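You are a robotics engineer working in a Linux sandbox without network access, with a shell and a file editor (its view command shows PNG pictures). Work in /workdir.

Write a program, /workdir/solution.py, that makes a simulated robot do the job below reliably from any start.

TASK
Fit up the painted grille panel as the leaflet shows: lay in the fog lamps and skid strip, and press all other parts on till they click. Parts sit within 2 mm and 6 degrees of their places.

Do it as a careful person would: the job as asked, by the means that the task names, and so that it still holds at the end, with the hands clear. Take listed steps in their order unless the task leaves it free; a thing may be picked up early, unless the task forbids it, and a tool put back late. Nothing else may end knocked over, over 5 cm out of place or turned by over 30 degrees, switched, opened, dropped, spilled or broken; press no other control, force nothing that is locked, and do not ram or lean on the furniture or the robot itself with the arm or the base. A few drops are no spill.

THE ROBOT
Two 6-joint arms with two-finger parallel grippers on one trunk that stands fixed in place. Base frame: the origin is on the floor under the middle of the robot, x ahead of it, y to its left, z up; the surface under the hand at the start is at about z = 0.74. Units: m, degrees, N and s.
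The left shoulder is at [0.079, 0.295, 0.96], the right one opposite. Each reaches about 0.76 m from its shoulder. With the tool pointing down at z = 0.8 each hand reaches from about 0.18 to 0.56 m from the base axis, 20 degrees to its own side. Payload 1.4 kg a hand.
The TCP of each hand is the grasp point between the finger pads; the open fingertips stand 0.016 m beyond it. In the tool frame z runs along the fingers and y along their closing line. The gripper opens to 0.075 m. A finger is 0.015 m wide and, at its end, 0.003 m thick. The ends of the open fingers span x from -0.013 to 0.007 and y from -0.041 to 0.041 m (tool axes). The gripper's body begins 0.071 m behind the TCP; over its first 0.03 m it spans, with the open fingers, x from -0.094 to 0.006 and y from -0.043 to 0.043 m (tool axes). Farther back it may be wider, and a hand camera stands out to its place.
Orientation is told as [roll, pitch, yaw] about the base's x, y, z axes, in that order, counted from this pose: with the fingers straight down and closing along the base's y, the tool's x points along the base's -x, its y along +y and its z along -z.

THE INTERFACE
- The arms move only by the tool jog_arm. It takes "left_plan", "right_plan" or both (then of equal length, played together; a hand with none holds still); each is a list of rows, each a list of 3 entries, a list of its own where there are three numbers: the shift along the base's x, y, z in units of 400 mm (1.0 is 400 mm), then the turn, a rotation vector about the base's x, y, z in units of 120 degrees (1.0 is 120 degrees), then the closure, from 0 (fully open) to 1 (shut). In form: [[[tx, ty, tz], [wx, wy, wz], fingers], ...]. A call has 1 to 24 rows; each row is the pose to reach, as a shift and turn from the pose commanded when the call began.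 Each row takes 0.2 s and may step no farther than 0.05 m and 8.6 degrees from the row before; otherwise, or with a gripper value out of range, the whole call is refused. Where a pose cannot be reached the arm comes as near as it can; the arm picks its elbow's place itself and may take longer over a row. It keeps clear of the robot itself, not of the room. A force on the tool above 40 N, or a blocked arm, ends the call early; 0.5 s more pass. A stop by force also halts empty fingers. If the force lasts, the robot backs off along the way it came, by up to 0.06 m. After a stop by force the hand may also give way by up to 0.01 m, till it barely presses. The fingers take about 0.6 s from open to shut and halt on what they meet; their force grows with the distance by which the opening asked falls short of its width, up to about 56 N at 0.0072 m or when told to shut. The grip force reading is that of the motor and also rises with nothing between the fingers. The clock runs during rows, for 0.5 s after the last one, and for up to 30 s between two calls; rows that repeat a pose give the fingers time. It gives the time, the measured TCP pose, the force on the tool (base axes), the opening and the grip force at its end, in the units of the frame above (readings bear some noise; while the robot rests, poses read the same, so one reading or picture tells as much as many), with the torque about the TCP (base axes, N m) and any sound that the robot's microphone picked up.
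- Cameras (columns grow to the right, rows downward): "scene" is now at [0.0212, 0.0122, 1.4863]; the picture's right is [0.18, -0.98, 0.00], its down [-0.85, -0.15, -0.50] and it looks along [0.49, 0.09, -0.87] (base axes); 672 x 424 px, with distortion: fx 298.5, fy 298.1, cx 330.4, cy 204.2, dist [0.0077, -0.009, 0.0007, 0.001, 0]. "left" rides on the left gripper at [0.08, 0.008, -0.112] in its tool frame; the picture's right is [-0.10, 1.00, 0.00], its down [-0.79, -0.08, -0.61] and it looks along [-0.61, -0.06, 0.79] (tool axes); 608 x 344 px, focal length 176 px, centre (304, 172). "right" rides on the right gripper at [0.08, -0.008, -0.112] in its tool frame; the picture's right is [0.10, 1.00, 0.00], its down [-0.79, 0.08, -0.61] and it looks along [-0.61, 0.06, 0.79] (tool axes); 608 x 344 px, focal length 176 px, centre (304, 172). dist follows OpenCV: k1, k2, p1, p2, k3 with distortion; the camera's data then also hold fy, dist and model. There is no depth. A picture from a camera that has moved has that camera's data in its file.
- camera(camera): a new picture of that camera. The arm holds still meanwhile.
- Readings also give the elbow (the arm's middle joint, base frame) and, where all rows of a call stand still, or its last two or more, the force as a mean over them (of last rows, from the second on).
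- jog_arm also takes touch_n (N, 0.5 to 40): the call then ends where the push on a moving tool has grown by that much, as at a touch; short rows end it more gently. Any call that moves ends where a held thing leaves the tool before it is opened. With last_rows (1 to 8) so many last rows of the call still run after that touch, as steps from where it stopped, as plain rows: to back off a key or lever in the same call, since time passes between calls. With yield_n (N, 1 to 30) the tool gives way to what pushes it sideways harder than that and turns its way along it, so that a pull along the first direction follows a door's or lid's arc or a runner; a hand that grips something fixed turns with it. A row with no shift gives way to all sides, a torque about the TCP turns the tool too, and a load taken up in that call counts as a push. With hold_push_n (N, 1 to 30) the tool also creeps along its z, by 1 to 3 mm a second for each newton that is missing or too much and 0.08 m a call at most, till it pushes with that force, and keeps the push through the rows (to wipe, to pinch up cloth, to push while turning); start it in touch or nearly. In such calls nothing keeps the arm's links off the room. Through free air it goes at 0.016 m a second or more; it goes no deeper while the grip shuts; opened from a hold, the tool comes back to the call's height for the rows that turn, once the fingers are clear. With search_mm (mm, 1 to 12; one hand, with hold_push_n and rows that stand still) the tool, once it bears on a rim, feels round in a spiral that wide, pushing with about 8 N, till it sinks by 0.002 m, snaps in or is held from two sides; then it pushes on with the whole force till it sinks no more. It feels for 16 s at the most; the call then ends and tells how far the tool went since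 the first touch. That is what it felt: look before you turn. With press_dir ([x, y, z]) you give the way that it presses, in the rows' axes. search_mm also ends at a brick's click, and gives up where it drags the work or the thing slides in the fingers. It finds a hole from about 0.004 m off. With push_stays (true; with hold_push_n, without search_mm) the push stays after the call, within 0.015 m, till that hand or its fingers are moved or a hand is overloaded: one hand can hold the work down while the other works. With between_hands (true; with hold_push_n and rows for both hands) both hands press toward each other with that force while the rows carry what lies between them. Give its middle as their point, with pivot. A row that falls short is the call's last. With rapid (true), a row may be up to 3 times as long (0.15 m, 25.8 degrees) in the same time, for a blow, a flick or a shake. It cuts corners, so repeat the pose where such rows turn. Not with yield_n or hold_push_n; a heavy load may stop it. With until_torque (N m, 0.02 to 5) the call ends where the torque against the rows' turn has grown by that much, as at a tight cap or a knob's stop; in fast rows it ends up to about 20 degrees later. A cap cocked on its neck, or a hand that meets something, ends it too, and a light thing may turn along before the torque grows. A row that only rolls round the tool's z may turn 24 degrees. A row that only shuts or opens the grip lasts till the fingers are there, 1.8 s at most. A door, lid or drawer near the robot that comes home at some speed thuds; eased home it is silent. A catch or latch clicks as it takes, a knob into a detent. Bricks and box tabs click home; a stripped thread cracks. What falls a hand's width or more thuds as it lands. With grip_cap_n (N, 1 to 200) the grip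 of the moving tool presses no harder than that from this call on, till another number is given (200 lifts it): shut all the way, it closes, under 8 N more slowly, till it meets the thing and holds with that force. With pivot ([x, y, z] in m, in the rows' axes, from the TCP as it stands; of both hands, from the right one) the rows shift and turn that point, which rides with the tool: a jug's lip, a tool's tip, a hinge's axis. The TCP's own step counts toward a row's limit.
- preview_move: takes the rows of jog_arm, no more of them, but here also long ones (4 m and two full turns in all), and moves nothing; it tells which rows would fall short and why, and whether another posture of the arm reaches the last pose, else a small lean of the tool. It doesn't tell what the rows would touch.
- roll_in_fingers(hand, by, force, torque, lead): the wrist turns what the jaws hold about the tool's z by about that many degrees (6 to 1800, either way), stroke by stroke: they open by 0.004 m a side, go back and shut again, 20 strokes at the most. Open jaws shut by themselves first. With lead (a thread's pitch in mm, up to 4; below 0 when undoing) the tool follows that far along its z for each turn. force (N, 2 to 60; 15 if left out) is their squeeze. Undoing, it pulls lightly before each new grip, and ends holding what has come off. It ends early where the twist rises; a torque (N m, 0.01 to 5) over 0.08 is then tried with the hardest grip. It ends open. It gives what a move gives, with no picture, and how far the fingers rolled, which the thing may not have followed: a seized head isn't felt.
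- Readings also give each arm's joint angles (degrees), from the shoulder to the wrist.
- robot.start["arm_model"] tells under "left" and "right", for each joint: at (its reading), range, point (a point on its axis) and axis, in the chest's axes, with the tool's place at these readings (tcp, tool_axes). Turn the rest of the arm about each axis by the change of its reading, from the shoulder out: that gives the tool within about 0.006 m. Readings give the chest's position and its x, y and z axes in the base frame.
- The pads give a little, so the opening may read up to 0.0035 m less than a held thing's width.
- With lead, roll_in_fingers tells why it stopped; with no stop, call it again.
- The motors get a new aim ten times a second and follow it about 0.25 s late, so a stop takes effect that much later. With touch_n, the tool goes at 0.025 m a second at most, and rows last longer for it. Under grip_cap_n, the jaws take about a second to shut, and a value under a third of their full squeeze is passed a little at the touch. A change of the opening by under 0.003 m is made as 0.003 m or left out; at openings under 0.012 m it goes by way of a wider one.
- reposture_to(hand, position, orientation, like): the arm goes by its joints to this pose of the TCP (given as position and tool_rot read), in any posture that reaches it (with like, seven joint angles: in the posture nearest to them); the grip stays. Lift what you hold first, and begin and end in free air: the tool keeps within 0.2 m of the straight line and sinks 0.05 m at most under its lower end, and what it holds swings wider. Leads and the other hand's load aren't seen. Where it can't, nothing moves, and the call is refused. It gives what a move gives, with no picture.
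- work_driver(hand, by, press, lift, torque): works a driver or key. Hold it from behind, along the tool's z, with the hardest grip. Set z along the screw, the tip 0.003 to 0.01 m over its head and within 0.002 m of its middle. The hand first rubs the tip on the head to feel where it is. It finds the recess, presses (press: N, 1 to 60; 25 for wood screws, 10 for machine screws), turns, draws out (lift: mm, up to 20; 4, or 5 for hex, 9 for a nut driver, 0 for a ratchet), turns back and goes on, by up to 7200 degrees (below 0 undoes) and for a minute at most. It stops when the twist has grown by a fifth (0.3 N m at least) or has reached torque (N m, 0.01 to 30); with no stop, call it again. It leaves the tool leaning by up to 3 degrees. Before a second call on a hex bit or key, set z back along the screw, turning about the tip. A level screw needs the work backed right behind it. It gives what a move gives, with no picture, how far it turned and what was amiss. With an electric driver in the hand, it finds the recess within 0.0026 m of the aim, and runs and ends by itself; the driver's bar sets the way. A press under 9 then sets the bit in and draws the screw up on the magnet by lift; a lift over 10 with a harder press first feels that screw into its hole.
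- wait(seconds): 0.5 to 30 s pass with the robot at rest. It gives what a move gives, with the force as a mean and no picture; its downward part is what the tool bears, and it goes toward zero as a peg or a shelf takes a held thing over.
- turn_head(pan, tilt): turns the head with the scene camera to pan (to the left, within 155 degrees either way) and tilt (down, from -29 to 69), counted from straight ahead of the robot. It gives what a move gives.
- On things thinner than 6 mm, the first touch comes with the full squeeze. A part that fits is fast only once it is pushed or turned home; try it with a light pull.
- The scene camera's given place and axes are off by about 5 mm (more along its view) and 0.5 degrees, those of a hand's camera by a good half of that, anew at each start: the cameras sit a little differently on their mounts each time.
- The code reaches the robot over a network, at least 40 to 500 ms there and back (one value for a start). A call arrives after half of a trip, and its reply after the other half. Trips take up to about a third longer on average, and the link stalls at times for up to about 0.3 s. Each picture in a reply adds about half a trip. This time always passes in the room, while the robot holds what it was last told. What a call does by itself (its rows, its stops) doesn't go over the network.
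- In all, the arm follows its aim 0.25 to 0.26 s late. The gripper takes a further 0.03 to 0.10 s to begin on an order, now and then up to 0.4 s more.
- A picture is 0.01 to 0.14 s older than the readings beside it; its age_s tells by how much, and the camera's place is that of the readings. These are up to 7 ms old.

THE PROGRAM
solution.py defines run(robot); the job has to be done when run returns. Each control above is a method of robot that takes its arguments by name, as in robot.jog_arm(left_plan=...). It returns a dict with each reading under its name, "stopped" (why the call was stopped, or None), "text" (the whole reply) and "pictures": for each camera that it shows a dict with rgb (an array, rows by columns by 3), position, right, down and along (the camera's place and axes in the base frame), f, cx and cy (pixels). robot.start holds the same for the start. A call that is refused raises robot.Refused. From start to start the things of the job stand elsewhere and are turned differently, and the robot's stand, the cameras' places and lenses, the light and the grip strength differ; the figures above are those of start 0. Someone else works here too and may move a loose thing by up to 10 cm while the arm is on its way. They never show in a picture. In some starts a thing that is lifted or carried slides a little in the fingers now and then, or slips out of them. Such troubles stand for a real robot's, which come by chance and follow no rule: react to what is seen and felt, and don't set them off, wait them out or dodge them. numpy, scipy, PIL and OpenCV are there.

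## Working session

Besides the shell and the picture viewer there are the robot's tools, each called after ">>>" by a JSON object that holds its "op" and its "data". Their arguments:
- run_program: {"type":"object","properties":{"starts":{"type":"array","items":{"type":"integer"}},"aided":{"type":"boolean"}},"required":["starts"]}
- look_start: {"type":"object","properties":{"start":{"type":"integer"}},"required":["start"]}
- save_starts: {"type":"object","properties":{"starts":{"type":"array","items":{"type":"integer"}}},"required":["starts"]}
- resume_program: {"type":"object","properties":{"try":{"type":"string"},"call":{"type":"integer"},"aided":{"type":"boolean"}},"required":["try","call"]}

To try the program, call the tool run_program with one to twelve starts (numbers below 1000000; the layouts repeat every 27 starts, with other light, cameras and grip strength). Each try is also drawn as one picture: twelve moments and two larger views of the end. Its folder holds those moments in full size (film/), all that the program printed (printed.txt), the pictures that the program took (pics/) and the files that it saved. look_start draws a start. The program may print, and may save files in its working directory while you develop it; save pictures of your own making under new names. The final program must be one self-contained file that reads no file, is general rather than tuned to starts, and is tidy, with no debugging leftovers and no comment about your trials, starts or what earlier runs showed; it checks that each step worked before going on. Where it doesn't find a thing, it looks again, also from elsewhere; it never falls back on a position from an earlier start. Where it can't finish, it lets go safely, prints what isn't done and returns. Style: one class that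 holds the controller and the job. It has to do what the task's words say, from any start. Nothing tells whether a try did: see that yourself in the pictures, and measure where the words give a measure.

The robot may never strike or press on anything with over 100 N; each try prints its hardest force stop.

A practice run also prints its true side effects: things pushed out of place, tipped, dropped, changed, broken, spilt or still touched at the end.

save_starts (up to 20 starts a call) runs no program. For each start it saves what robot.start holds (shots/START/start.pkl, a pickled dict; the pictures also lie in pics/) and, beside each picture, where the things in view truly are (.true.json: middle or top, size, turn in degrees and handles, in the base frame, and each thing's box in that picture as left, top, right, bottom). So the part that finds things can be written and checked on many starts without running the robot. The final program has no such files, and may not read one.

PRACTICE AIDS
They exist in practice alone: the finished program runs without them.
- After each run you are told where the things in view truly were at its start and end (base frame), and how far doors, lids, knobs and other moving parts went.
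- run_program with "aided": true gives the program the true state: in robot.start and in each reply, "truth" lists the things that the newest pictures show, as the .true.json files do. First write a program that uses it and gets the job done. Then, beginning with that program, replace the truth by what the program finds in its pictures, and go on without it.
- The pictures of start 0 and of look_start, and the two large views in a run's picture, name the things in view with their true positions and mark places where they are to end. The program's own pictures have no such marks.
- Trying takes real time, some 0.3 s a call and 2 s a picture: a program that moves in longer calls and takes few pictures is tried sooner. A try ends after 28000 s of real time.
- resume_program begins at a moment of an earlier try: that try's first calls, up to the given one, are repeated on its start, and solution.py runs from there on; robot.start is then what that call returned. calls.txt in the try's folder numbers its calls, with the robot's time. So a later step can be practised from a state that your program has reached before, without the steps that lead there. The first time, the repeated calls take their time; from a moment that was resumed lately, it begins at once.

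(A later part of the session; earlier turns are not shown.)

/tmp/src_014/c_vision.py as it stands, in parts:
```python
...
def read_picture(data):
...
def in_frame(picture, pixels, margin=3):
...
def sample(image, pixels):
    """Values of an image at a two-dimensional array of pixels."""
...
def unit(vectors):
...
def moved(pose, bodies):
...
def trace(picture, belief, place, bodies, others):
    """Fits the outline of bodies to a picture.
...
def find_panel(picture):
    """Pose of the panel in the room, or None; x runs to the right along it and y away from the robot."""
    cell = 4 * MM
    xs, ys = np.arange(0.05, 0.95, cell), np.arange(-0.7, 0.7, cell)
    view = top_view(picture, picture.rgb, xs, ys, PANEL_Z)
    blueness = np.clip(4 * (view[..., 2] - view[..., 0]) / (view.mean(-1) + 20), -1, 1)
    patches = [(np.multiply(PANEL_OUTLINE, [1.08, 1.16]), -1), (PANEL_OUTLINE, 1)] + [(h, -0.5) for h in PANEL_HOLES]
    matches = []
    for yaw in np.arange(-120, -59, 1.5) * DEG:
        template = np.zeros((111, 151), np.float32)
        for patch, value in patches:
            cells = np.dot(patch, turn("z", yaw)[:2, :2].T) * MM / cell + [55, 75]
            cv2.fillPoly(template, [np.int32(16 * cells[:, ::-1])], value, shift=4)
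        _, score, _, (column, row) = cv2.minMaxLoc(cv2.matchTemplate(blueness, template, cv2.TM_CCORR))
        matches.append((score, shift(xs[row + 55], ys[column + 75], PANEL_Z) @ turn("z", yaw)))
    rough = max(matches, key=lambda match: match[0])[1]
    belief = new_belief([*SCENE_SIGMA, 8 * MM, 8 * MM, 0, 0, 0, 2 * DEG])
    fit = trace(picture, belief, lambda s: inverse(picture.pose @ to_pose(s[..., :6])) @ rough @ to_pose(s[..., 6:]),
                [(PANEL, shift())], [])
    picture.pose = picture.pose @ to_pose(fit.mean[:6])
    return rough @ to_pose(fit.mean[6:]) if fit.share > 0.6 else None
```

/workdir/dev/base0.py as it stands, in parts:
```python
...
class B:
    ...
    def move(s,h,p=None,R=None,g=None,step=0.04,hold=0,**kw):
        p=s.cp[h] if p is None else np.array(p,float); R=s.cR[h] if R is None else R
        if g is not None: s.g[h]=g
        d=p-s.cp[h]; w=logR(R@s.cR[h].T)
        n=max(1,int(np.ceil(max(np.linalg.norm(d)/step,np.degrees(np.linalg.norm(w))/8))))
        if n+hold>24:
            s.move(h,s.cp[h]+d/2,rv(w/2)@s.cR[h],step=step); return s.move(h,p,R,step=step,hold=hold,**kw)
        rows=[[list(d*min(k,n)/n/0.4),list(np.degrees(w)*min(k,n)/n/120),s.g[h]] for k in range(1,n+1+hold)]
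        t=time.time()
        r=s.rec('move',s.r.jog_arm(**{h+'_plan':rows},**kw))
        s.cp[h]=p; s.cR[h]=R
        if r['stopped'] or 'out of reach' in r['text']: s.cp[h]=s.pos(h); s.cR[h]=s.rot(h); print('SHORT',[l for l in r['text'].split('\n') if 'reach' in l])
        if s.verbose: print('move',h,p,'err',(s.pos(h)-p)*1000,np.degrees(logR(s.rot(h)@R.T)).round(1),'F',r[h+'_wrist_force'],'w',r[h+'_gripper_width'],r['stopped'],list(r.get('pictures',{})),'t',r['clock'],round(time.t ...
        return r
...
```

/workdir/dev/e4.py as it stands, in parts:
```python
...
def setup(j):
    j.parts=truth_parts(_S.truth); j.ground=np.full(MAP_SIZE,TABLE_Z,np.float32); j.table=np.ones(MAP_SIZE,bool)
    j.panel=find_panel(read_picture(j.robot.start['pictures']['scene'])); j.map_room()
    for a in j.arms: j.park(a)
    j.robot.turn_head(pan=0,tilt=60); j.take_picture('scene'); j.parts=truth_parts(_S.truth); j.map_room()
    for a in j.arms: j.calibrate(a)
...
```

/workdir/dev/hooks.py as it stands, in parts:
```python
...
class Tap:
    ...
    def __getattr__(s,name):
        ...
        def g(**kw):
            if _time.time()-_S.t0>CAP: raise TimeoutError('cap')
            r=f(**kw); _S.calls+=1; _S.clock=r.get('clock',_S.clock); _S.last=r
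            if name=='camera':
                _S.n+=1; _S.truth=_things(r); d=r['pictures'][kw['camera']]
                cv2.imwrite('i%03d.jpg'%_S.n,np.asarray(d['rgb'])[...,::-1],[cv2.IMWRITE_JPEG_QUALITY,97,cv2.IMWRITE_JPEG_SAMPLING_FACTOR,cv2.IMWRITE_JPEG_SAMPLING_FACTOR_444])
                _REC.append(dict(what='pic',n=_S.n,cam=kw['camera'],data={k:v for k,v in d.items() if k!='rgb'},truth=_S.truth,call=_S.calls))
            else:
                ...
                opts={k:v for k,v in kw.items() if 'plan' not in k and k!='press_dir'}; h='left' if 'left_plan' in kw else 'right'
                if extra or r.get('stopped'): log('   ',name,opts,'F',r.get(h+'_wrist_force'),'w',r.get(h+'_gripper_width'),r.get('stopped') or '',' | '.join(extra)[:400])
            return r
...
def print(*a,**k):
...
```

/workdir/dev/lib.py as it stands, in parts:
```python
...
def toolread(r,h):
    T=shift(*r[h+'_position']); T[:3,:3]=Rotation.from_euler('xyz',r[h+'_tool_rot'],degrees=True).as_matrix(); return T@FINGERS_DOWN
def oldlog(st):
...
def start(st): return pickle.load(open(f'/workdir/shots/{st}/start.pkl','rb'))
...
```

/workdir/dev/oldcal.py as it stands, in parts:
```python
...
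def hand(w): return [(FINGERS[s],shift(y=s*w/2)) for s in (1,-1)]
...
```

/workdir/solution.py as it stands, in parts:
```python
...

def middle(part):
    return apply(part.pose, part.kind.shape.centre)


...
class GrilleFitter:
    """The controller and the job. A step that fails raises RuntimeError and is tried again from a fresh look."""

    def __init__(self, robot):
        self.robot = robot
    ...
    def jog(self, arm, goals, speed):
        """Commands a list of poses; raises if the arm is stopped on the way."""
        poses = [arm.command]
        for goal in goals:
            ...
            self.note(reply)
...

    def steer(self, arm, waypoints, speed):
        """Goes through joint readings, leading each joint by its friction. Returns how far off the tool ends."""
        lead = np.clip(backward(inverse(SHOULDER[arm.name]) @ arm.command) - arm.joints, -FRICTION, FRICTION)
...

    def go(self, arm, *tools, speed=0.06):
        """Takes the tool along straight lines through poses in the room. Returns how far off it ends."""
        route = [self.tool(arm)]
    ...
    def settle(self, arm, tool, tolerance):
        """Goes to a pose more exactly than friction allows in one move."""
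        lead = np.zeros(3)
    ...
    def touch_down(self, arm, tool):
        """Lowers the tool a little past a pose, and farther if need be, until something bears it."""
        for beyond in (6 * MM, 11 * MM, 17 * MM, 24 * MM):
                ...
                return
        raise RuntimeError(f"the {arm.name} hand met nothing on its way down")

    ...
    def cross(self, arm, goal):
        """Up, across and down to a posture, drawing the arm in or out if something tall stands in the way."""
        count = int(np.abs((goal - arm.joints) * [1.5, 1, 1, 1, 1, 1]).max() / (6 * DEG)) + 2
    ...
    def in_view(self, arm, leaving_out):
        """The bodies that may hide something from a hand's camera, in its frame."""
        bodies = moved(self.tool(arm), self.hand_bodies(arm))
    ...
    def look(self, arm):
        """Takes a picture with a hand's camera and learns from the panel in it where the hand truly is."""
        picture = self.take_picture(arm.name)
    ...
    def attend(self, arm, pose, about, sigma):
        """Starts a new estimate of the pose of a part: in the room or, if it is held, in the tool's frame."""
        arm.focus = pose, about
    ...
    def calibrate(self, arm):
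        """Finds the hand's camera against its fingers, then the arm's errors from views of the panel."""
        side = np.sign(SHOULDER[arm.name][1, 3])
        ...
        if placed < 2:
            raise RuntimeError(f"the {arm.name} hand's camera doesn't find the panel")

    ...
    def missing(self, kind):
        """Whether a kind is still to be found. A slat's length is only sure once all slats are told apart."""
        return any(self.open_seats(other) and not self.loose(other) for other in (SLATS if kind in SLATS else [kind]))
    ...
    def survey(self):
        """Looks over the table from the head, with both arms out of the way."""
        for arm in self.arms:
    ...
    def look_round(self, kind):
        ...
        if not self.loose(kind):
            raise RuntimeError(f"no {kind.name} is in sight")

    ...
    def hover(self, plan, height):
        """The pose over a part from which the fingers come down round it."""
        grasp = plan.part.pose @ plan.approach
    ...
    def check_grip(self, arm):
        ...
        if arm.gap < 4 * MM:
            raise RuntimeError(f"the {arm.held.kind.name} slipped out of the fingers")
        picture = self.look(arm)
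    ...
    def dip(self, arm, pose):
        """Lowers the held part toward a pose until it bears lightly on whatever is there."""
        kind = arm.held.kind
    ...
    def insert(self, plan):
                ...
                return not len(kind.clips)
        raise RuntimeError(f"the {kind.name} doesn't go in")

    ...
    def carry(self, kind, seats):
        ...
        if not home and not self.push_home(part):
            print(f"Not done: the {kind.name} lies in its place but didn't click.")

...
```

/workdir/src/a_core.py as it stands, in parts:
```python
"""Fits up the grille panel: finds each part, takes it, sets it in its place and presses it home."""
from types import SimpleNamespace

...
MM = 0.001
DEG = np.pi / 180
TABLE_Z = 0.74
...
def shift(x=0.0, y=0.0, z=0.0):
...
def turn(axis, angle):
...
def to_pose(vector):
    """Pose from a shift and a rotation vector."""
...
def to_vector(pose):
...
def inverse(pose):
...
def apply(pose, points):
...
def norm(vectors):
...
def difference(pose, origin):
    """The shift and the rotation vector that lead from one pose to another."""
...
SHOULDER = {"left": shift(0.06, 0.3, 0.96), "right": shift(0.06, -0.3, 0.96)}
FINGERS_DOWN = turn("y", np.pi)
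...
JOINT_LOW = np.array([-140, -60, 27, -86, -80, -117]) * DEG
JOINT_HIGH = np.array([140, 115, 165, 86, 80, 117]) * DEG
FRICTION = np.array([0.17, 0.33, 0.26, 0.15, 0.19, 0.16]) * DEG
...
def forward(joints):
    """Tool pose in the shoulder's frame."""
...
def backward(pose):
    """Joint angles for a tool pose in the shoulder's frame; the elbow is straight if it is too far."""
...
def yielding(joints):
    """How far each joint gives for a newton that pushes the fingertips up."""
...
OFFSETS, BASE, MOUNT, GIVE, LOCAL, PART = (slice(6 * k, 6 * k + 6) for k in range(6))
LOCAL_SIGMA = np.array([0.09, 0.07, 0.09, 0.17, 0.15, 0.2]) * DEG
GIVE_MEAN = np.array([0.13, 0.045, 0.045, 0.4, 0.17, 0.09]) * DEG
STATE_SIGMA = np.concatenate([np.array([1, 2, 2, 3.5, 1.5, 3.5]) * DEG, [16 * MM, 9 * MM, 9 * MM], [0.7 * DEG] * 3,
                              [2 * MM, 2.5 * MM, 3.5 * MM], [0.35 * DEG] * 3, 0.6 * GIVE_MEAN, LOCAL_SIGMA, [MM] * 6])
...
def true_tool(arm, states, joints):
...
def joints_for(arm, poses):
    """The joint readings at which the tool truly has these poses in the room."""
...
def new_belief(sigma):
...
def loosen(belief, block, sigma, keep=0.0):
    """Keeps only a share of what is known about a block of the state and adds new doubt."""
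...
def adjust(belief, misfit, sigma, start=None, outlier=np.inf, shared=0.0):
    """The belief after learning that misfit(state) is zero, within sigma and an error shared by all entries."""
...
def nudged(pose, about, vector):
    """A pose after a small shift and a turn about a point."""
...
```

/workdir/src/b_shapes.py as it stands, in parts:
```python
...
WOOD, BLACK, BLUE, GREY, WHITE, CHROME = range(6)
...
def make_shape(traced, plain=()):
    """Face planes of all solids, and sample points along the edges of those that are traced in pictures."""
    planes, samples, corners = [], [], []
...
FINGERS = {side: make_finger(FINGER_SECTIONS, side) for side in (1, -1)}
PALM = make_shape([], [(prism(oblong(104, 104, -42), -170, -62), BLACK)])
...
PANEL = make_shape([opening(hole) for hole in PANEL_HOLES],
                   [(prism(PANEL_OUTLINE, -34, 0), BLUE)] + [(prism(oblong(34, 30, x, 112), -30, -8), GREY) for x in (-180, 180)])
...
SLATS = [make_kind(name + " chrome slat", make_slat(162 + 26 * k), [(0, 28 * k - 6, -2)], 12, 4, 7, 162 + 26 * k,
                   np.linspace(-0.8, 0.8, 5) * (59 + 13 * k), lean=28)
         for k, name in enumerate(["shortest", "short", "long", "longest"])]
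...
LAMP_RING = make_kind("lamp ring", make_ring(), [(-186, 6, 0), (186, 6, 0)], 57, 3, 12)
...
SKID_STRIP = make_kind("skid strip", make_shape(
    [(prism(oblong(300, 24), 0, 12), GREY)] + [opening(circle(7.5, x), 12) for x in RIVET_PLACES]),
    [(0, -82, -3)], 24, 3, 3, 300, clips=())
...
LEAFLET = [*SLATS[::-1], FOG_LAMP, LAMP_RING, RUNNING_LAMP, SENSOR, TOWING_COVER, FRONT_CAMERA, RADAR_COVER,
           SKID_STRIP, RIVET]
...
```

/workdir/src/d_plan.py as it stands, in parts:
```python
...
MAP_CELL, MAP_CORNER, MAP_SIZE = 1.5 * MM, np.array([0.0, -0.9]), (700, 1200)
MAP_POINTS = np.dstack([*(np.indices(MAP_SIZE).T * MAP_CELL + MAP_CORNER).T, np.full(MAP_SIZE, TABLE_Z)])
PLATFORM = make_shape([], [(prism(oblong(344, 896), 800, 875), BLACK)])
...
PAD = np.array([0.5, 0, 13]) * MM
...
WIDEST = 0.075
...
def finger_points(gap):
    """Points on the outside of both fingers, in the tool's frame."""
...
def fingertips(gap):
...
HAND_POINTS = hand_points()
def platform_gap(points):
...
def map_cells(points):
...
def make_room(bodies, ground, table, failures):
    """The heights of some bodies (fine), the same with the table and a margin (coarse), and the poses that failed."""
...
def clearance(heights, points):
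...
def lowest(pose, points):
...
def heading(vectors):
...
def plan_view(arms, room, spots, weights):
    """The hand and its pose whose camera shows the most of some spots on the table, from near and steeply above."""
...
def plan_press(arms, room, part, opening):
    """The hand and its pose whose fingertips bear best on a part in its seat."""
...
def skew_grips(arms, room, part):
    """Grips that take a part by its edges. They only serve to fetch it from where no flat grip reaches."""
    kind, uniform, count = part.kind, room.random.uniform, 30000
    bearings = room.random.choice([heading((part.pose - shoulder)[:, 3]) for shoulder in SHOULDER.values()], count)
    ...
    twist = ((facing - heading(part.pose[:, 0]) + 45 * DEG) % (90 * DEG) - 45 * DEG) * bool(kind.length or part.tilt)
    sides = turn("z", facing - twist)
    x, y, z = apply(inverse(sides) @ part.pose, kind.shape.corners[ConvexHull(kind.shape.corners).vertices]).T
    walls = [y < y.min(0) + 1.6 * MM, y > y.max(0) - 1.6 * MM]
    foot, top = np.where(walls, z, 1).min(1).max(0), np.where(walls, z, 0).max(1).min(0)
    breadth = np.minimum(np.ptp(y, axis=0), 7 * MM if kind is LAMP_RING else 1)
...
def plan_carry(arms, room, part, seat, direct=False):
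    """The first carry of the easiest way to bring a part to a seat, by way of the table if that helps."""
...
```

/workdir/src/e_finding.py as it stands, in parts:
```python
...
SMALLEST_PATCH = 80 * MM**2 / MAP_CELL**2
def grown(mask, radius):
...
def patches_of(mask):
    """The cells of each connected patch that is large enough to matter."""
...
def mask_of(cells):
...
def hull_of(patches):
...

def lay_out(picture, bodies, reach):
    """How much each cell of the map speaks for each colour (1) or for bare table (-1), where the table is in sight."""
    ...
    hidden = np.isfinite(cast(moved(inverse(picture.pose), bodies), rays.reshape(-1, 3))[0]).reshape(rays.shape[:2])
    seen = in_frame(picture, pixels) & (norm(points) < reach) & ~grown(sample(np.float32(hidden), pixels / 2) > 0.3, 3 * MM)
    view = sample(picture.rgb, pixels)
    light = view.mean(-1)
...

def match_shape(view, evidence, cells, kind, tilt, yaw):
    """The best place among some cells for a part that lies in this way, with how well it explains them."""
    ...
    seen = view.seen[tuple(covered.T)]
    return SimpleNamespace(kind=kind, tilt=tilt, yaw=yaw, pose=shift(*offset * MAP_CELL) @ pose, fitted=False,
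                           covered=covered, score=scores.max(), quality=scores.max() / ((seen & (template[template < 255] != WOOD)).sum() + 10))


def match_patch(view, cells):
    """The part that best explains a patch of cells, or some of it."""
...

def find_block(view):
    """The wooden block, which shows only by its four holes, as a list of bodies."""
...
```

```bash
cd /workdir && python3 - <<'E'
p='/workdir/src/d_plan.py'; s=open(p).read()
s=s.replace('''    sides = turn("z", facing - twist)
''','''    sides = turn("z", facing - twist)
    if kind.length > 0.1:
        hands, twist = turn("z", -twist) @ hands, 0
''')
s=s.replace("part.kind, room.random.uniform, 30000","part.kind, room.random.uniform, 50000")
open(p,'w').write(s)

p='/workdir/src/e_finding.py'; s=open(p).read()
s=s.replace("def lay_out(picture, bodies, reach):","def lay_out(picture, bodies):")
s=s.replace('''    seen = in_frame(picture, pixels) & (norm(points) < reach) & ~grown(sample(np.float32(hidden), pixels / 2) > 0.3, 3 * MM)
''','''    steep = norm(points) < 1.8 * (picture.pose[2, 3] - TABLE_Z)
    seen = steep & in_frame(picture, pixels) & ~grown(sample(np.float32(hidden), pixels / 2) > 0.3, 3 * MM)
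''')
s=s.replace("pose=shift(*offset * MAP_CELL) @ pose, fitted=False,\n                           covered=covered, score","pose=shift(*offset * MAP_CELL) @ pose, covered=covered,\n                           score")
a=s.index('def match_patch'); b=s.index('def find_block')
s=s[:a]+'''def match_patch(view, cells, rests):
    """For each kind of part, its best match with a patch of cells or some of it; the best of these comes first."""
    evidence = np.where(view.seen & ~grown(mask_of(cells), 4 * MM), np.float32(-1), view.evidence)
    evidence[WOOD] = np.maximum(evidence[WOOD], 0)
    angles = np.arange(0, 180, 0.5) * DEG
    across = np.column_stack([-np.sin(angles), np.cos(angles)]) @ cells.T
    direction = angles[np.argmax([np.square(np.convolve(np.bincount(np.int32(4 * (row - row.min()))), np.ones(12))).sum()
                                  for row in across])]
    matches = []
    for kind, tilt in rests:
        if kind.width * max(kind.width, kind.length) < 6 * len(cells) * MAP_CELL**2:
            yaws = np.arange(0, 360, 20) if tilt else np.arange(0, 180, 15) if 0 < kind.length < 0.1 else [0]
            rough = max((match_shape(view, evidence, cells, kind, tilt, direction + yaw * DEG) for yaw in yaws), key=score_of)
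            yaws = rough.yaw + np.arange(-4, 5) * 0.8 * MM / kind.shape.radius
            matches.append(max((match_shape(view, evidence, cells, kind, tilt, yaw) for yaw in yaws), key=score_of))
    return sorted(matches, key=score_of, reverse=True)


def find_things(view, rests):
    """The sightings on the table, each a list of what it may be, and the cells that bulky things take up."""
    patches = patches_of(~grown(~grown(view.present, 2 * MM), 2 * MM))
    sightings, bulky, solid = [], np.zeros(MAP_SIZE, bool), ~grown(~view.present, 2.5 * MM)
    while patches:
        cells = patches.pop()
        area, sides = len(cells) * MAP_CELL**2, np.multiply(cv2.minAreaRect(np.int32(cells))[1], MAP_CELL)
        if area > 0.03 or area > max(0.006, 0.6 * sides.prod()) and sides.min() > 0.045:
            # A smaller patch may be just the label of a carton that has the colour of the table.
            bulky |= cv2.dilate(np.uint8(mask_of(cells)), np.ones((15, 75) if area < 0.03 else (1, 1))) > 0
        elif solid[tuple(cells.T)].any():
            best, *_ = matches = match_patch(view, cells, rests)
            taken = grown(hull_of([best.covered]), 4 * MM)
            rest = mask_of(cells) & ~taken
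            if best.quality > 0.3 and len(cells) - rest.sum() > 0.8 * SMALLEST_PATCH:
                round_it = grown(taken, 3 * MM) & ~taken
                whole = view.seen[taken | grown(mask_of(cells), 4 * MM) & grown(taken, 0.025)].mean() > 0.985
                merit = best.quality - view.evidence[:, round_it][1:].max(0).mean()
                for match in matches:
                    match.whole, match.eye, match.worth = whole, view.eye, merit - 0.35 + 3 * (match.score / best.score - 1)
                sightings.append(matches)
                patches += patches_of(rest)
    return [matches for matches in sightings if not bulky[tuple(matches[0].covered.T)].all()], bulky


def identify(sightings, kinds):
    """The parts that the sightings most likely are, given that each entry of kinds is there once."""
    worths = [[max([0] + [match.worth for match in matches if match.kind is kind]) for kind in kinds] for matches in sightings]
    pairs = zip(*linear_sum_assignment(np.reshape(worths, (len(sightings), len(kinds))), maximize=True))
    return [match for row, column in pairs for match in sightings[row]
            if match.kind is kinds[column] and match.worth == worths[row][column]]


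def middle(part):
    return apply(part.pose, part.kind.shape.centre)


def overlap(part, other):
    """Whether two sightings are of the same thing."""
    first, second = (apply(p.pose, p.kind.shape.centre + np.outer(np.linspace(-0.3, 0.3, 15), [p.kind.length, 0, 0]))
                     for p in (part, other))
    return norm(first[:, None, :2] - second[:, :2]).min() < 0.008 + 0.3 * (part.kind.width + other.kind.width)


def merge_sightings(known, found, view):
    """What is known after a new view. Of two sightings of a thing, the fuller or else the closer one counts."""
    def rank(match):
        return match.whole, match.eye[2] < 1.3 if match.whole else match.score

    found = [new for new in found if not any(overlap(new[0], old[0]) and rank(old[0]) > rank(new[0]) for old in known)]
    return found + [old for old in known if not any(overlap(new[0], old[0]) for new in found)
                    and not view.seen[map_cells(apply(old[0].pose, 1.3 * old[0].kind.shape.points))].all()]


'''+s[b:]
s=s.replace('''def match_shape(''','''def score_of(match):
    return match.score


def match_shape(''')
open(p,'w').write(s)
E
cat > src/f_job.py <<'E'


PARKED = {"left": shift(0.12, 0.56, 1.0) @ turn("z", 70 * DEG) @ FINGERS_DOWN,
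          "right": shift(0.12, -0.56, 1.0) @ turn("z", -70 * DEG) @ FINGERS_DOWN}
HEAD_TURNS = [(0, 60), (-12, 55), (12, 64)]
EMPTY_GAP = 2 * MM


class GrilleFitter:
    """The controller and the job. A step that fails raises RuntimeError and is tried again from a fresh look."""

    def __init__(self, robot):
        self.robot = robot
        self.arms = [SimpleNamespace(name=name, belief=new_belief(STATE_SIGMA), joints=np.zeros(6), play=0.0, moves=0,
                                     opening=WIDEST, held=None, parked=False) for name in SHOULDER]
        self.ground, self.table = np.zeros(MAP_SIZE, np.float32), np.zeros(MAP_SIZE, bool)
        self.unseen, self.room = np.ones(MAP_SIZE), make_room([], self.ground, self.table, [])
        self.panel = self.head_error = self.attempt = None
        self.sightings, self.loose, self.fitted, self.blocks, self.failures, self.clicks = [], [], [], [], [], 0
        self.note(robot.start)
        for arm in self.arms:
            arm.belief.mean[GIVE], arm.command = GIVE_MEAN, arm.reading
            arm.mount = inverse(arm.reading) @ read_picture(robot.start["pictures"][arm.name]).pose

    # Moving

    def call(self, control, **arguments):
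        """Uses one of the robot's controls, and counts the parts that are heard to click home or come off."""
        try:
            reply = getattr(self.robot, control)(**arguments)
        except self.robot.Refused as refusal:
            raise RuntimeError(f"{control} was refused ({refusal})") from None
        self.clicks += len(re.findall(r"\bsnap\b", reply["text"])) - len(re.findall(r"\bpop\b", reply["text"]))
        return reply

    def note(self, reply):
        for arm in self.arms:
            reading = shift(*reply[arm.name + "_position"])
            reading[:3, :3] = Rotation.from_euler("xyz", reply[arm.name + "_tool_rot"], degrees=True).as_matrix()
            self.follow(arm, reading @ FINGERS_DOWN)
            arm.gap, arm.force = reply[arm.name + "_gripper_width"], np.array(reply[arm.name + "_wrist_force"])

    def follow(self, arm, reading):
        joints = backward(inverse(SHOULDER[arm.name]) @ reading)
        step = joints - arm.joints
        arm.reading, arm.joints, arm.play = reading, joints, np.clip(arm.play - step[0] / GIVE_MEAN[0], -1, 1)
        keep = np.exp(-norm(step) / 0.6 - min(10 * norm(step), 0.03))
        stretched = 1 + max(50 - joints[2] / DEG, 0) / 8
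        loosen(arm.belief, LOCAL, LOCAL_SIGMA * stretched * np.sqrt(1 - keep**2), keep)

    def tool(self, arm, states=None):
        return true_tool(arm, arm.belief.mean if states is None else states, arm.joints)

    def jog(self, arm, goals, speed):
        """Commands a list of poses; raises if the arm is stopped on the way."""
        poses = [arm.command]
        for goal in goals:
            step = to_vector(inverse(poses[-1]) @ goal)
            count = int(max(5 * norm(step[:3]) / speed, norm(step[3:]) / (8 * DEG))) + 1
            poses += list(poses[-1] @ to_pose(np.outer(np.arange(1, count + 1) / count, step)))
        for first in range(1, len(poses), 24):
            batch = np.array(poses[first:first + 24])
            rows = [[(step[:3] / 0.4).tolist(), (step[3:] / DEG / 120).tolist(), float(max(1 - arm.opening / WIDEST, 0))]
                    for step in difference(batch, arm.command)]
            reply = self.call("jog_arm", **{arm.name + "_plan": rows})
            self.note(reply)
            arm.parked, arm.command = False, batch[-1]
            if reply["stopped"] or "out of reach" in reply["text"]:
                arm.command, arm.moves = arm.reading, 0
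                raise RuntimeError(f"the {arm.name} arm was held up ({reply['stopped'] or 'out of reach'})")

    def steer(self, arm, waypoints, speed):
        """Goes through joint readings, leading each joint by its friction. Returns how far off the tool ends."""
        lead = np.clip(backward(inverse(SHOULDER[arm.name]) @ arm.command) - arm.joints, -FRICTION, FRICTION)
        waypoints, commands = np.clip(waypoints, JOINT_LOW, JOINT_HIGH), []
        for last, joints in zip([arm.joints, *waypoints], waypoints):
            sliding = FRICTION * np.sign(joints - last)
            lead = sliding + (lead - sliding) * np.exp(-np.abs(joints - last) / (0.15 * DEG))
            commands.append(SHOULDER[arm.name] @ forward(joints + lead))
        self.jog(arm, commands + commands[-1:] * 2, speed)
        return difference(arm.reading, SHOULDER[arm.name] @ forward(waypoints[-1]))

    def go(self, arm, *tools, speed=0.06):
        """Takes the tool along straight lines through poses in the room. Returns how far off it ends."""
        route = [self.tool(arm)]
        for tool in tools:
            step = to_vector(inverse(route[-1]) @ tool)
            count = int(6 * norm(step[:3]) / speed) + 1
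            route += list(route[-1] @ to_pose(np.outer(np.arange(1, count + 1) / count, step)))
        return self.steer(arm, joints_for(arm, np.array(route[1:])), 0.2)[:3]

    def settle(self, arm, tool, tolerance):
        """Goes to a pose more exactly than friction allows in one move."""
        lead = np.zeros(3)
        for _ in range(5):
            error = self.go(arm, shift(*lead) @ tool) + lead
            if norm(error) < tolerance:
                break
            lead -= 0.6 * np.clip(error, -4 * MM, 4 * MM)

    def set_jaws(self, arm, opening):
        arm.opening = opening
        self.jog(arm, [arm.command] * 5, 0.2)

    def rise(self, arm, height):
        self.go(arm, shift(z=height) @ self.tool(arm))

    def touch_down(self, arm, tool):
        """Lowers the tool a little past a pose, and farther if need be, until something bears it."""
        for beyond in (6 * MM, 11 * MM, 17 * MM, 24 * MM):
            if self.go(arm, shift(z=-beyond) @ tool, speed=0.04)[2] > 3.2 * MM:
                return
        raise RuntimeError(f"the {arm.name} hand met nothing on its way down")

    def press(self, arm):
        """Bears straight down, harder each time, until there is a click. Then eases off the same way."""
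        rest, clicks = arm.joints, self.clicks
        give = yielding(rest)
        most = 0.21 / norm((forward(rest - give) - forward(rest))[:3, 3])
        for force in np.unique(np.minimum([12, 19, 24, 28, 31, 34], most)):
            aim = arm.joints - force * give
            self.jog(arm, [SHOULDER[arm.name] @ forward(aim)] * 3, 0.08)
            if self.clicks > clicks or norm(arm.force) > 30:
                break
        self.jog(arm, SHOULDER[arm.name] @ forward(np.linspace(aim, rest, 5)), 0.12)

    def travel(self, arm, tool):
        for other in self.arms:
            if other is not arm:
                self.park(other)
        self.attempt = arm.name, tool
        self.cross(arm, joints_for(arm, tool))

    def park(self, arm):
        if not arm.parked:
            self.cross(arm, backward(inverse(SHOULDER[arm.name]) @ PARKED[arm.name]))
            arm.parked = True

    def cross(self, arm, goal):
        """Up, across and down to a posture, drawing the arm in or out if something tall stands in the way."""
        count = int(np.abs((goal - arm.joints) * [1.5, 1, 1, 1, 1, 1]).max() / (6 * DEG)) + 2
        direct = true_tool(arm, arm.belief.mean, np.linspace(arm.joints, goal, count))
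        points = np.vstack([finger_points(arm.gap), finger_points(arm.opening), HAND_POINTS])
        if arm.held:
            points = np.vstack([points, apply(self.in_hand(arm), arm.held.kind.shape.points[::5])])
        inward = unit((SHOULDER[arm.name] - direct)[:, :2, 3]) * np.minimum(3 * np.sin(np.linspace(0, np.pi, count)), 1)[:, None]
        routes = []
        for pull in (0, -0.04, 0.04, -0.08, 0.08, -0.14, 0.14, 0.2) if count > 3 else (0,):
            route = shift(*(pull * inward).T) @ direct
            level = (route[:, 2, 3] - clearance(self.room.coarse, apply(route, points))).max() + 0.02
            route[:, 2, 3] = np.maximum(route[:, 2, 3], min(level, 0.87))
            cramped = np.maximum(0.015 - platform_gap(apply(route, points)), 0).sum()
            blocked = (clearance(self.room.coarse, apply(route, points)) < 0).sum()
            routes.append((abs(pull) + 20 * cramped + blocked, route))
        joints = joints_for(arm, min(routes, key=lambda entry: entry[0])[1])
        error = self.steer(arm, np.vstack([joints[:1], joints, joints[-1:], goal]), 0.12 if arm.held else 0.22)
        # The robot doesn't tell which pose it was last commanded; moves through free air show it.
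        arm.moves += 1
        arm.command = nudged(arm.command, arm.command[:3, 3], error / min(arm.moves, 6))

    # Seeing

    def take_picture(self, camera):
        return read_picture(self.call("camera", camera=camera)["pictures"][camera])

    def hand_bodies(self, arm):
        return [(FINGERS[side], shift(y=side * arm.gap / 2)) for side in FINGERS] + [(PALM, shift())]

    def fixed_bodies(self):
        return [(PANEL, self.panel)] + bodies_of(self.fitted)

    def camera(self, arm, states):
        return self.tool(arm, states) @ arm.mount @ to_pose(states[..., MOUNT])

    def in_view(self, arm, leaving_out):
        """The bodies that may hide something from a hand's camera, in its frame."""
        if arm.held:
            arm.held.pose = self.part_pose(arm)
        parts = without(self.fitted + self.loose + [arm.held], [None, *leaving_out])
        return moved(inverse(self.camera(arm, arm.belief.mean)), moved(self.tool(arm), self.hand_bodies(arm)) + bodies_of(parts))

    def look(self, arm):
        """Takes a picture with a hand's camera and learns from the panel in it where the hand truly is."""
        picture = self.take_picture(arm.name)
        self.follow(arm, picture.pose @ inverse(arm.mount))
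        marks = [part for part in self.fitted if WOOD not in part.kind.shape.colours]
        fit = trace(picture, arm.belief, lambda states: inverse(self.camera(arm, states)),
                    [(PANEL, self.panel)] + bodies_of(marks), self.in_view(arm, marks))
        picture.placed = fit.share > 0.6 and fit.length > 30 and fit.surprise < 3 + fit.length / 40
        if picture.placed:
            arm.belief = fit
        picture.pose = self.camera(arm, arm.belief.mean)
        return picture

    def attend(self, arm, pose, about, sigma):
        """Starts a new estimate of the pose of a part: in the room or, if it is held, in the tool's frame."""
        arm.focus = pose, about
        loosen(arm.belief, PART, np.multiply(sigma, [MM, MM, MM, DEG, DEG, DEG]))

    def in_hand(self, arm, states=None):
        return nudged(*arm.focus, (arm.belief.mean if states is None else states)[..., PART])

    def part_pose(self, arm, states=None):
        return self.tool(arm, states) @ self.in_hand(arm, states) if arm.held else self.in_hand(arm, states)

    def sight(self, arm, part):
        """Learns from a new picture where the attended part is against the hand."""
        picture = self.look(arm)
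        others = self.in_view(arm, [part]) + [(PANEL, inverse(picture.pose) @ self.panel)]
        fit = trace(picture, arm.belief, lambda states: inverse(self.camera(arm, states)) @ self.part_pose(arm, states),
                    [(part.kind.shape, shift())], others)
        if fit.share > 0.4 and fit.surprise < 8 * fit.share:
            arm.belief = fit
        part.pose = self.part_pose(arm)

    def calibrate(self, arm):
        """Finds the hand's camera against its fingers, then the arm's errors from views of the panel."""
        side = np.sign(SHOULDER[arm.name][1, 3])
        centre = apply(self.panel, [-0.1 * side, -0.03, 0])
        centre[0] = min(centre[0], 0.45)
        bearing = heading(centre - SHOULDER[arm.name][:3, 3])
        self.travel(arm, shift(0.4, 0.42 * side, 0.86) @ turn("y", 10 * DEG) @ FINGERS_DOWN)
        for opening in (WIDEST, 0.025):
            self.set_jaws(arm, opening)
            fit = trace(self.take_picture(arm.name), arm.belief,
                        lambda states: inverse(arm.mount @ to_pose(states[..., MOUNT])), self.hand_bodies(arm), [])
            if fit.share > 0.5:
                arm.belief = fit
        arm.opening = WIDEST
        placed = 0
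        for yaw, pitch, height in ((0, -10, 0.11), (70, -10, 0.08), (30, -32, 0.08), (-40, -5, 0.08), (0, 0, 0.13)):
            self.travel(arm, shift(*centre) @ shift(z=height) @ turn("z", bearing + side * yaw * DEG)
                        @ turn("y", pitch * DEG) @ FINGERS_DOWN)
            placed += self.look(arm).placed
            if placed == 4:
                break
        if placed < 2:
            raise RuntimeError(f"the {arm.name} hand's camera doesn't find the panel")

    def take_stock(self, leaving_out=None):
        """Decides which sighting is which part, and maps all that may be in the way."""
        self.loose = identify(self.sightings, [kind for kind in LEAFLET for _ in self.open_seats(kind)])
        parts = self.loose + [matches[0] for matches in others_than(self.sightings, self.loose) if matches[0].worth > 0.3]
        bodies = self.fixed_bodies() + self.blocks + bodies_of(without(parts, [leaving_out]))
        self.room = make_room(bodies, self.ground, self.table, self.failures)

    def notice(self, picture, hiding=()):
        """Brings the sightings up to date with a picture."""
        view = lay_out(picture, [*self.fixed_bodies(), (PLATFORM, shift()), *hiding])
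        found, view.bulky = find_things(view, [(kind, kind.tilt) for kind in LEAFLET if self.open_seats(kind)])
        self.sightings = merge_sightings(self.sightings, found, view)
        self.unseen[view.seen] *= 0.04
        self.take_stock()
        return view

    def survey(self):
        """Looks over the table from the head, with both arms out of the way."""
        for arm in self.arms:
            self.park(arm)
        pan, tilt = HEAD_TURNS[len(self.failures) % len(HEAD_TURNS)]
        self.call("turn_head", pan=pan, tilt=tilt)
        picture = self.take_picture("scene")
        if self.panel is None:
            self.panel, self.head_error = find_panel(picture)
        picture.pose, self.unseen = picture.pose @ self.head_error, np.ones(MAP_SIZE)
        view = self.notice(picture)
        self.blocks = find_block(view) or self.blocks
        self.ground, self.table = np.float32((TABLE_Z + 0.25) * view.bulky), ~grown(~view.table, 0.02)
        self.take_stock()

    def view_spots(self, spots, weights, arms):
        arm, tool = plan_view(arms, self.room, spots, weights)
        arm.opening = WIDEST
        self.take_stock()
        self.travel(arm, tool)
        return self.notice(self.look(arm), moved(self.tool(arm), self.hand_bodies(arm)))

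    def missing(self, kind):
        """Whether a kind is still to be found. A slat's length is only sure once all slats are told apart."""
        return any(self.open_seats(other) and not of_kind(self.loose, other) for other in (SLATS if kind in SLATS else [kind]))

    def look_for(self, kind):
        """Looks with the hands' cameras wherever the table has been seen least, until a part of a kind turns up."""
        spots = MAP_POINTS[::8, ::8]
        reach = np.min([norm(spots[..., :2] - shoulder[:2, 3]) for shoulder in SHOULDER.values()], 0)
        for _ in range(3 if of_kind(self.loose, kind) else 10):
            likely = (grown(self.table, 0.07) & (self.room.fine < TABLE_Z))[::8, ::8] & (reach < 0.73) & (spots[..., 0] > 0.16)
            self.view_spots(spots[likely], self.unseen[::8, ::8][likely], self.arms)
            if not self.missing(kind):
                return

    # Handling

    def choose(self, parts):
        """Plans the next carry for whichever of some like parts and whichever of their seats go together best."""
        options = []
        for part in parts:
            self.take_stock(part)
            options += [(plan_carry(self.arms, self.room, part, seat, direct=True), seat) for seat in self.open_seats(part.kind)]
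        plan, seat = min(options, key=lambda option: (option[0].cost, option[0].reach))
        self.take_stock(plan.part)
        return plan_carry(self.arms, self.room, plan.part, seat)

    def single_out(self, kind):
        """Finds a part of a kind, makes sure of it from close by, and returns the plan for it."""
        for _ in range(4):
            if self.missing(kind):
                self.survey()
            if self.missing(kind):
                self.look_for(kind)
            if not of_kind(self.loose, kind):
                break
            plan = self.choose(of_kind(self.loose, kind))
            extent = np.array([max(kind.length, kind.width), kind.width, 0]) / 2 + 0.02
            spots = apply(shift(*middle(plan.part)[:2], TABLE_Z + 0.01) @ turn("z", heading(plan.part.pose[:, 0])),
                          [extent * (x, y, 0) for x in (-1, -0.5, 0, 0.5, 1) for y in (-1, 0, 1)])
            self.sightings = others_than(self.sightings, [plan.part]) + [[doubted(plan.part)]]
            view = self.view_spots(spots, np.ones(len(spots)), [plan.arm] if np.isfinite(plan.cost) else self.arms)
            seen = [part for part in of_kind(self.loose, kind) if part.eye is view.eye]
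            if seen:
                plan = self.choose([min(seen, key=lambda part: norm(middle(part) - middle(plan.part)))])
                if np.isinf(plan.cost):
                    raise RuntimeError(f"the {kind.name} is out of reach")
                return plan
        raise RuntimeError(f"no {kind.name} is in sight")

    def hover(self, plan, height):
        """The pose over a part from which the fingers come down round it."""
        grasp = plan.part.pose @ plan.approach
        top = apply(plan.part.pose, plan.part.kind.shape.corners)[:, 2].max()
        return shift(z=top + height - lowest(grasp, fingertips(plan.arm.opening))) @ grasp

    def straddle(self, plan):
        """Lowers the open fingers round a part and, where the hand has room for it, feels the table with them."""
        arm, part, drift = plan.arm, plan.part, np.zeros(2)
        for _ in range(4):
            self.go(arm, self.hover(plan, 0.008))
            self.sight(arm, part)
            grasp, tips = part.pose @ plan.approach, fingertips(arm.gap)
            floor = shift(z=TABLE_Z - lowest(grasp, tips)) @ grasp
            self.settle(arm, shift(*-drift) @ self.hover(plan, 0.003), (arm.gap - plan.width) / 5)
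            if clearance(self.room.coarse, apply(floor, HAND_POINTS)) < 4 * MM:
                return
            self.touch_down(arm, shift(*-drift) @ floor)
            if lowest(self.tool(arm), tips) < TABLE_Z + 8 * MM:
                tip = tips[apply(self.tool(arm), tips)[:, 2].argmin()]
                arm.belief = adjust(arm.belief, lambda states: apply(self.tool(arm, states), tip)[:, 2:] - TABLE_Z - 0.2 * MM, 0.4 * MM)
                self.sight(arm, part)
                return
            drift += 0.5 * difference(self.tool(arm), grasp)[:2]
        raise RuntimeError(f"the fingers don't get round the {part.kind.name}")

    def pick(self, plan):
        arm, part, kind = plan.arm, plan.part, plan.part.kind
        grasp = part.pose @ plan.approach
        arm.opening = plan.width + next((spare for spare in (16 * MM, 12 * MM, 9 * MM) if clearance(
            self.room.fine, apply(shift(z=-0.01) @ grasp, finger_points(plan.width + spare + 4 * MM))) > 0), 6 * MM)
        self.take_stock()
        self.travel(arm, self.hover(plan, 0.014))
        yaw_doubt = 8 if part.tilt else 0.3 / kind.length if kind.length else 0
        self.attend(arm, part.pose, middle(part), [3.5, 3.5, 0, 0, 0, yaw_doubt])
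        self.straddle(plan)
        self.settle(arm, part.pose @ plan.approach, 1.3 * MM)
        self.set_jaws(arm, 0)
        if arm.gap < EMPTY_GAP or abs(arm.gap + MM - plan.width) > (1.8 * MM if plan.seat is not None else 0.015):
            raise RuntimeError(f"the fingers missed the {kind.name}")
        slip = to_vector(shift(*-PAD) @ inverse(self.tool(arm)) @ part.pose @ plan.approach @ shift(*PAD))
        arm.held, self.sightings = part, others_than(self.sightings, [part])
        self.take_stock()
        self.attend(arm, nudged(inverse(plan.grip), PAD, slip * [1, 0, 1, 0, 1, 0]), PAD, [0.8, 0.3, 0.3, 0.5, 0.7, 0.7])
        if plan.seat is not None:
            self.sight(arm, part)
        arm.taken_from = self.part_pose(arm)
        self.rise(arm, 0.015)

    def check_grip(self, arm):
        """Makes sure that the part is still held, and looks where the hand is."""
        if arm.gap < EMPTY_GAP:
            raise RuntimeError(f"the {arm.held.kind.name} slipped out of the fingers")
        self.look(arm)

    def holding_at(self, arm, pose, height=0.0):
        return shift(z=height) @ pose @ inverse(self.in_hand(arm))

    def let_go(self, arm):
        self.set_jaws(arm, arm.gap + 0.009)
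        arm.held = None
        self.rise(arm, 0.035)

    def put_down(self, arm, pose):
        part = arm.held
        self.travel(arm, self.holding_at(arm, pose, 0.02))
        self.check_grip(arm)
        self.touch_down(arm, self.holding_at(arm, pose))
        self.rise(arm, 0.5 * MM)
        part.pose = shift(*difference(self.part_pose(arm), pose)[:2]) @ pose
        self.let_go(arm)
        self.sightings.append([doubted(part)])
        self.take_stock()

    def dip(self, arm, pose):
        """Lowers the held part toward a pose until it bears lightly on whatever is there."""
        kind = arm.held.kind
        heights = kind.stub + np.array([4, 3, -18 if kind in SLATS else -13]) * MM
        lift = max(heights[0] - difference(self.part_pose(arm), pose)[2], 0)
        self.go(arm, shift(z=lift) @ self.tool(arm), *[self.holding_at(arm, pose, height) for height in heights], speed=0.035)
        self.check_grip(arm)
        error = to_vector(inverse(pose) @ self.part_pose(arm))
        if kind is SKID_STRIP and 0.7 * MM < error[2] < 2.2 * MM:
            # One end is in the recess: slide it on till the other one drops in.
            self.go(arm, *[self.holding_at(arm, pose @ shift(x=np.sign(error[4]) * along), -7 * MM) for along in (0, 0.02, 0)])
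            self.check_grip(arm)

    def insert(self, plan):
        """Dips the held part at its seat, and at points round it, until it sinks in."""
        arm, kind, clicks = plan.arm, plan.part.kind, self.clicks
        self.travel(arm, self.holding_at(arm, plan.end, kind.stub + 0.016))
        self.check_grip(arm)
        self.go(arm, self.holding_at(arm, plan.end, kind.stub + 0.005))
        self.check_grip(arm)
        drift = 0.3 * difference(self.part_pose(arm), plan.end) * [1, 1, 0, 0, 0, 1]
        for dip in range(16):
            aim = plan.end @ shift(*kind.spread * dip**0.5 * turn("z", 2.4 * dip)[:2, 0])
            self.dip(arm, nudged(aim, aim[:3, 3], -drift))
            error = difference(self.part_pose(arm), aim)
            drift += 0.4 * error * [1, 1, 0, 0, 0, 1]
            if self.clicks > clicks or error[2] < (0.3 if kind is SKID_STRIP else 0.5) * kind.stub:
                self.go(arm, self.holding_at(arm, self.part_pose(arm), -error[2] - 2 * MM), speed=0.035)
                return
        raise RuntimeError(f"the {kind.name} doesn't go in")

    def push_home(self, part):
        """Presses a part that lies in its seat with the fingertips."""
        opening = 0.047 if part.kind is LAMP_RING else 0.0
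        arm, tool = plan_press(self.arms, self.room, part, opening)
        arm.opening = opening
        self.travel(arm, shift(z=0.014) @ tool)
        self.look(arm)
        self.settle(arm, shift(z=0.009) @ tool, 2 * MM)
        self.touch_down(arm, tool)
        self.press(arm)
        self.rise(arm, 0.02)

    # The job

    def open_seats(self, kind):
        taken = [part.pose for part in of_kind(self.fitted, kind)]
        return [seat for seat in self.panel @ kind.seats if not any(np.allclose(seat, pose) for pose in taken)]

    def lay_in(self, kind):
        """Takes one part of a kind to a seat, putting it down for a better grip on the way if need be."""
        for _ in range(4):
            plan = self.single_out(kind)
            self.pick(plan)
            if plan.seat is not None:
                self.insert(plan)
                plan.part.pose = plan.seat
                self.let_go(plan.arm)
                self.fitted.append(plan.part)
                self.take_stock()
                return
            self.put_down(plan.arm, plan.end)
        raise RuntimeError(f"the {kind.name} can't be gripped as its seat needs")

    def fasten(self):
        """Presses the newest part until it clicks, and then its neighbours if one of them has come off."""
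        clipped = [part for part in self.fitted if len(part.kind.clips)]
        for part in sorted(clipped, key=lambda part: norm(middle(part) - middle(self.fitted[-1])))[:4]:
            if self.clicks < len(clipped):
                clicks = self.clicks
                self.push_home(part)
                if self.clicks <= clicks and part is self.fitted[-1]:
                    raise RuntimeError(f"the {part.kind.name} didn't click")
        self.clicks = len(clipped)

    def free_hands(self):
        for arm in self.arms:
            if arm.held and arm.gap > EMPTY_GAP:
                self.rise(arm, 0.03)
                self.put_down(arm, arm.taken_from)
            elif not arm.parked:
                self.let_go(arm)

    def persist(self, step, *arguments):
        """Does a step, trying again in another way after each mishap."""
        for attempt in range(6):
            try:
                if attempt:
                    self.free_hands()
                return step(*arguments)
            except RuntimeError as trouble:
                print(f"Trouble: {trouble}.")
                self.failures.append(self.attempt or ("head", shift()))
        raise RuntimeError("too many mishaps")

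    def run(self):
        try:
            self.persist(self.survey)
            for arm in self.arms:
                self.persist(self.calibrate, arm)
            for kind in LEAFLET:
                for _ in kind.seats:
                    self.persist(self.lay_in, kind)
                    self.persist(self.fasten)
        except RuntimeError:
            self.persist(self.free_hands)
            names = [kind.name for kind in LEAFLET for _ in kind.seats]
            loose = sum(len(part.kind.clips) > 0 for part in self.fitted) > self.clicks
            print("Not done:", ", ".join(names[len(self.fitted) - loose:]))
        for arm in self.arms:
            self.persist(self.park, arm)
E
cat > src/z_run.py <<'E'


def run(robot):
    try:
        GrilleFitter(robot).run()
    except RuntimeError:
        print("Not done: the hands couldn't be taken clear.")
E
python3 - <<'E'
p='/workdir/src/e_finding.py'; s=open(p).read()
s=s.replace('''def middle(part):''','''def without(things, unwanted):
    return [thing for thing in things if not any(thing is other for other in unwanted)]


def others_than(sightings, parts):
    return [matches for matches in sightings if len(without(matches, parts)) == len(matches)]


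def of_kind(parts, kind):
    return [part for part in parts if part.kind is kind]


def bodies_of(parts):
    return [(part.kind.shape, part.pose) for part in parts]


def doubted(part):
    """A sighting that gives way to any new one."""
    return SimpleNamespace(**{**vars(part), "whole": False, "score": 0})


def middle(part):''')
open(p,'w').write(s)
p='/workdir/src/c_vision.py'; s=open(p).read()
s=s.replace('''    """Pose of the panel in the room, or None; x runs to the right along it and y away from the robot."""''','''    """Pose of the panel in the room, with x to the right and y away from the robot, and the camera's error."""''')
s=s.replace('''    picture.pose = picture.pose @ to_pose(fit.mean[:6])
    return rough @ to_pose(fit.mean[6:]) if fit.share > 0.6 else None
''','''    if fit.share < 0.6:
        raise RuntimeError("the panel isn't in sight")
    return rough @ to_pose(fit.mean[6:]), to_pose(fit.mean[:6])
''')
open(p,'w').write(s)
p='/workdir/src/a_core.py'; s=open(p).read()
s=s.replace("from types import","import re\nfrom types import",1)
open(p,'w').write(s)
E
```

```text
(no output)
```

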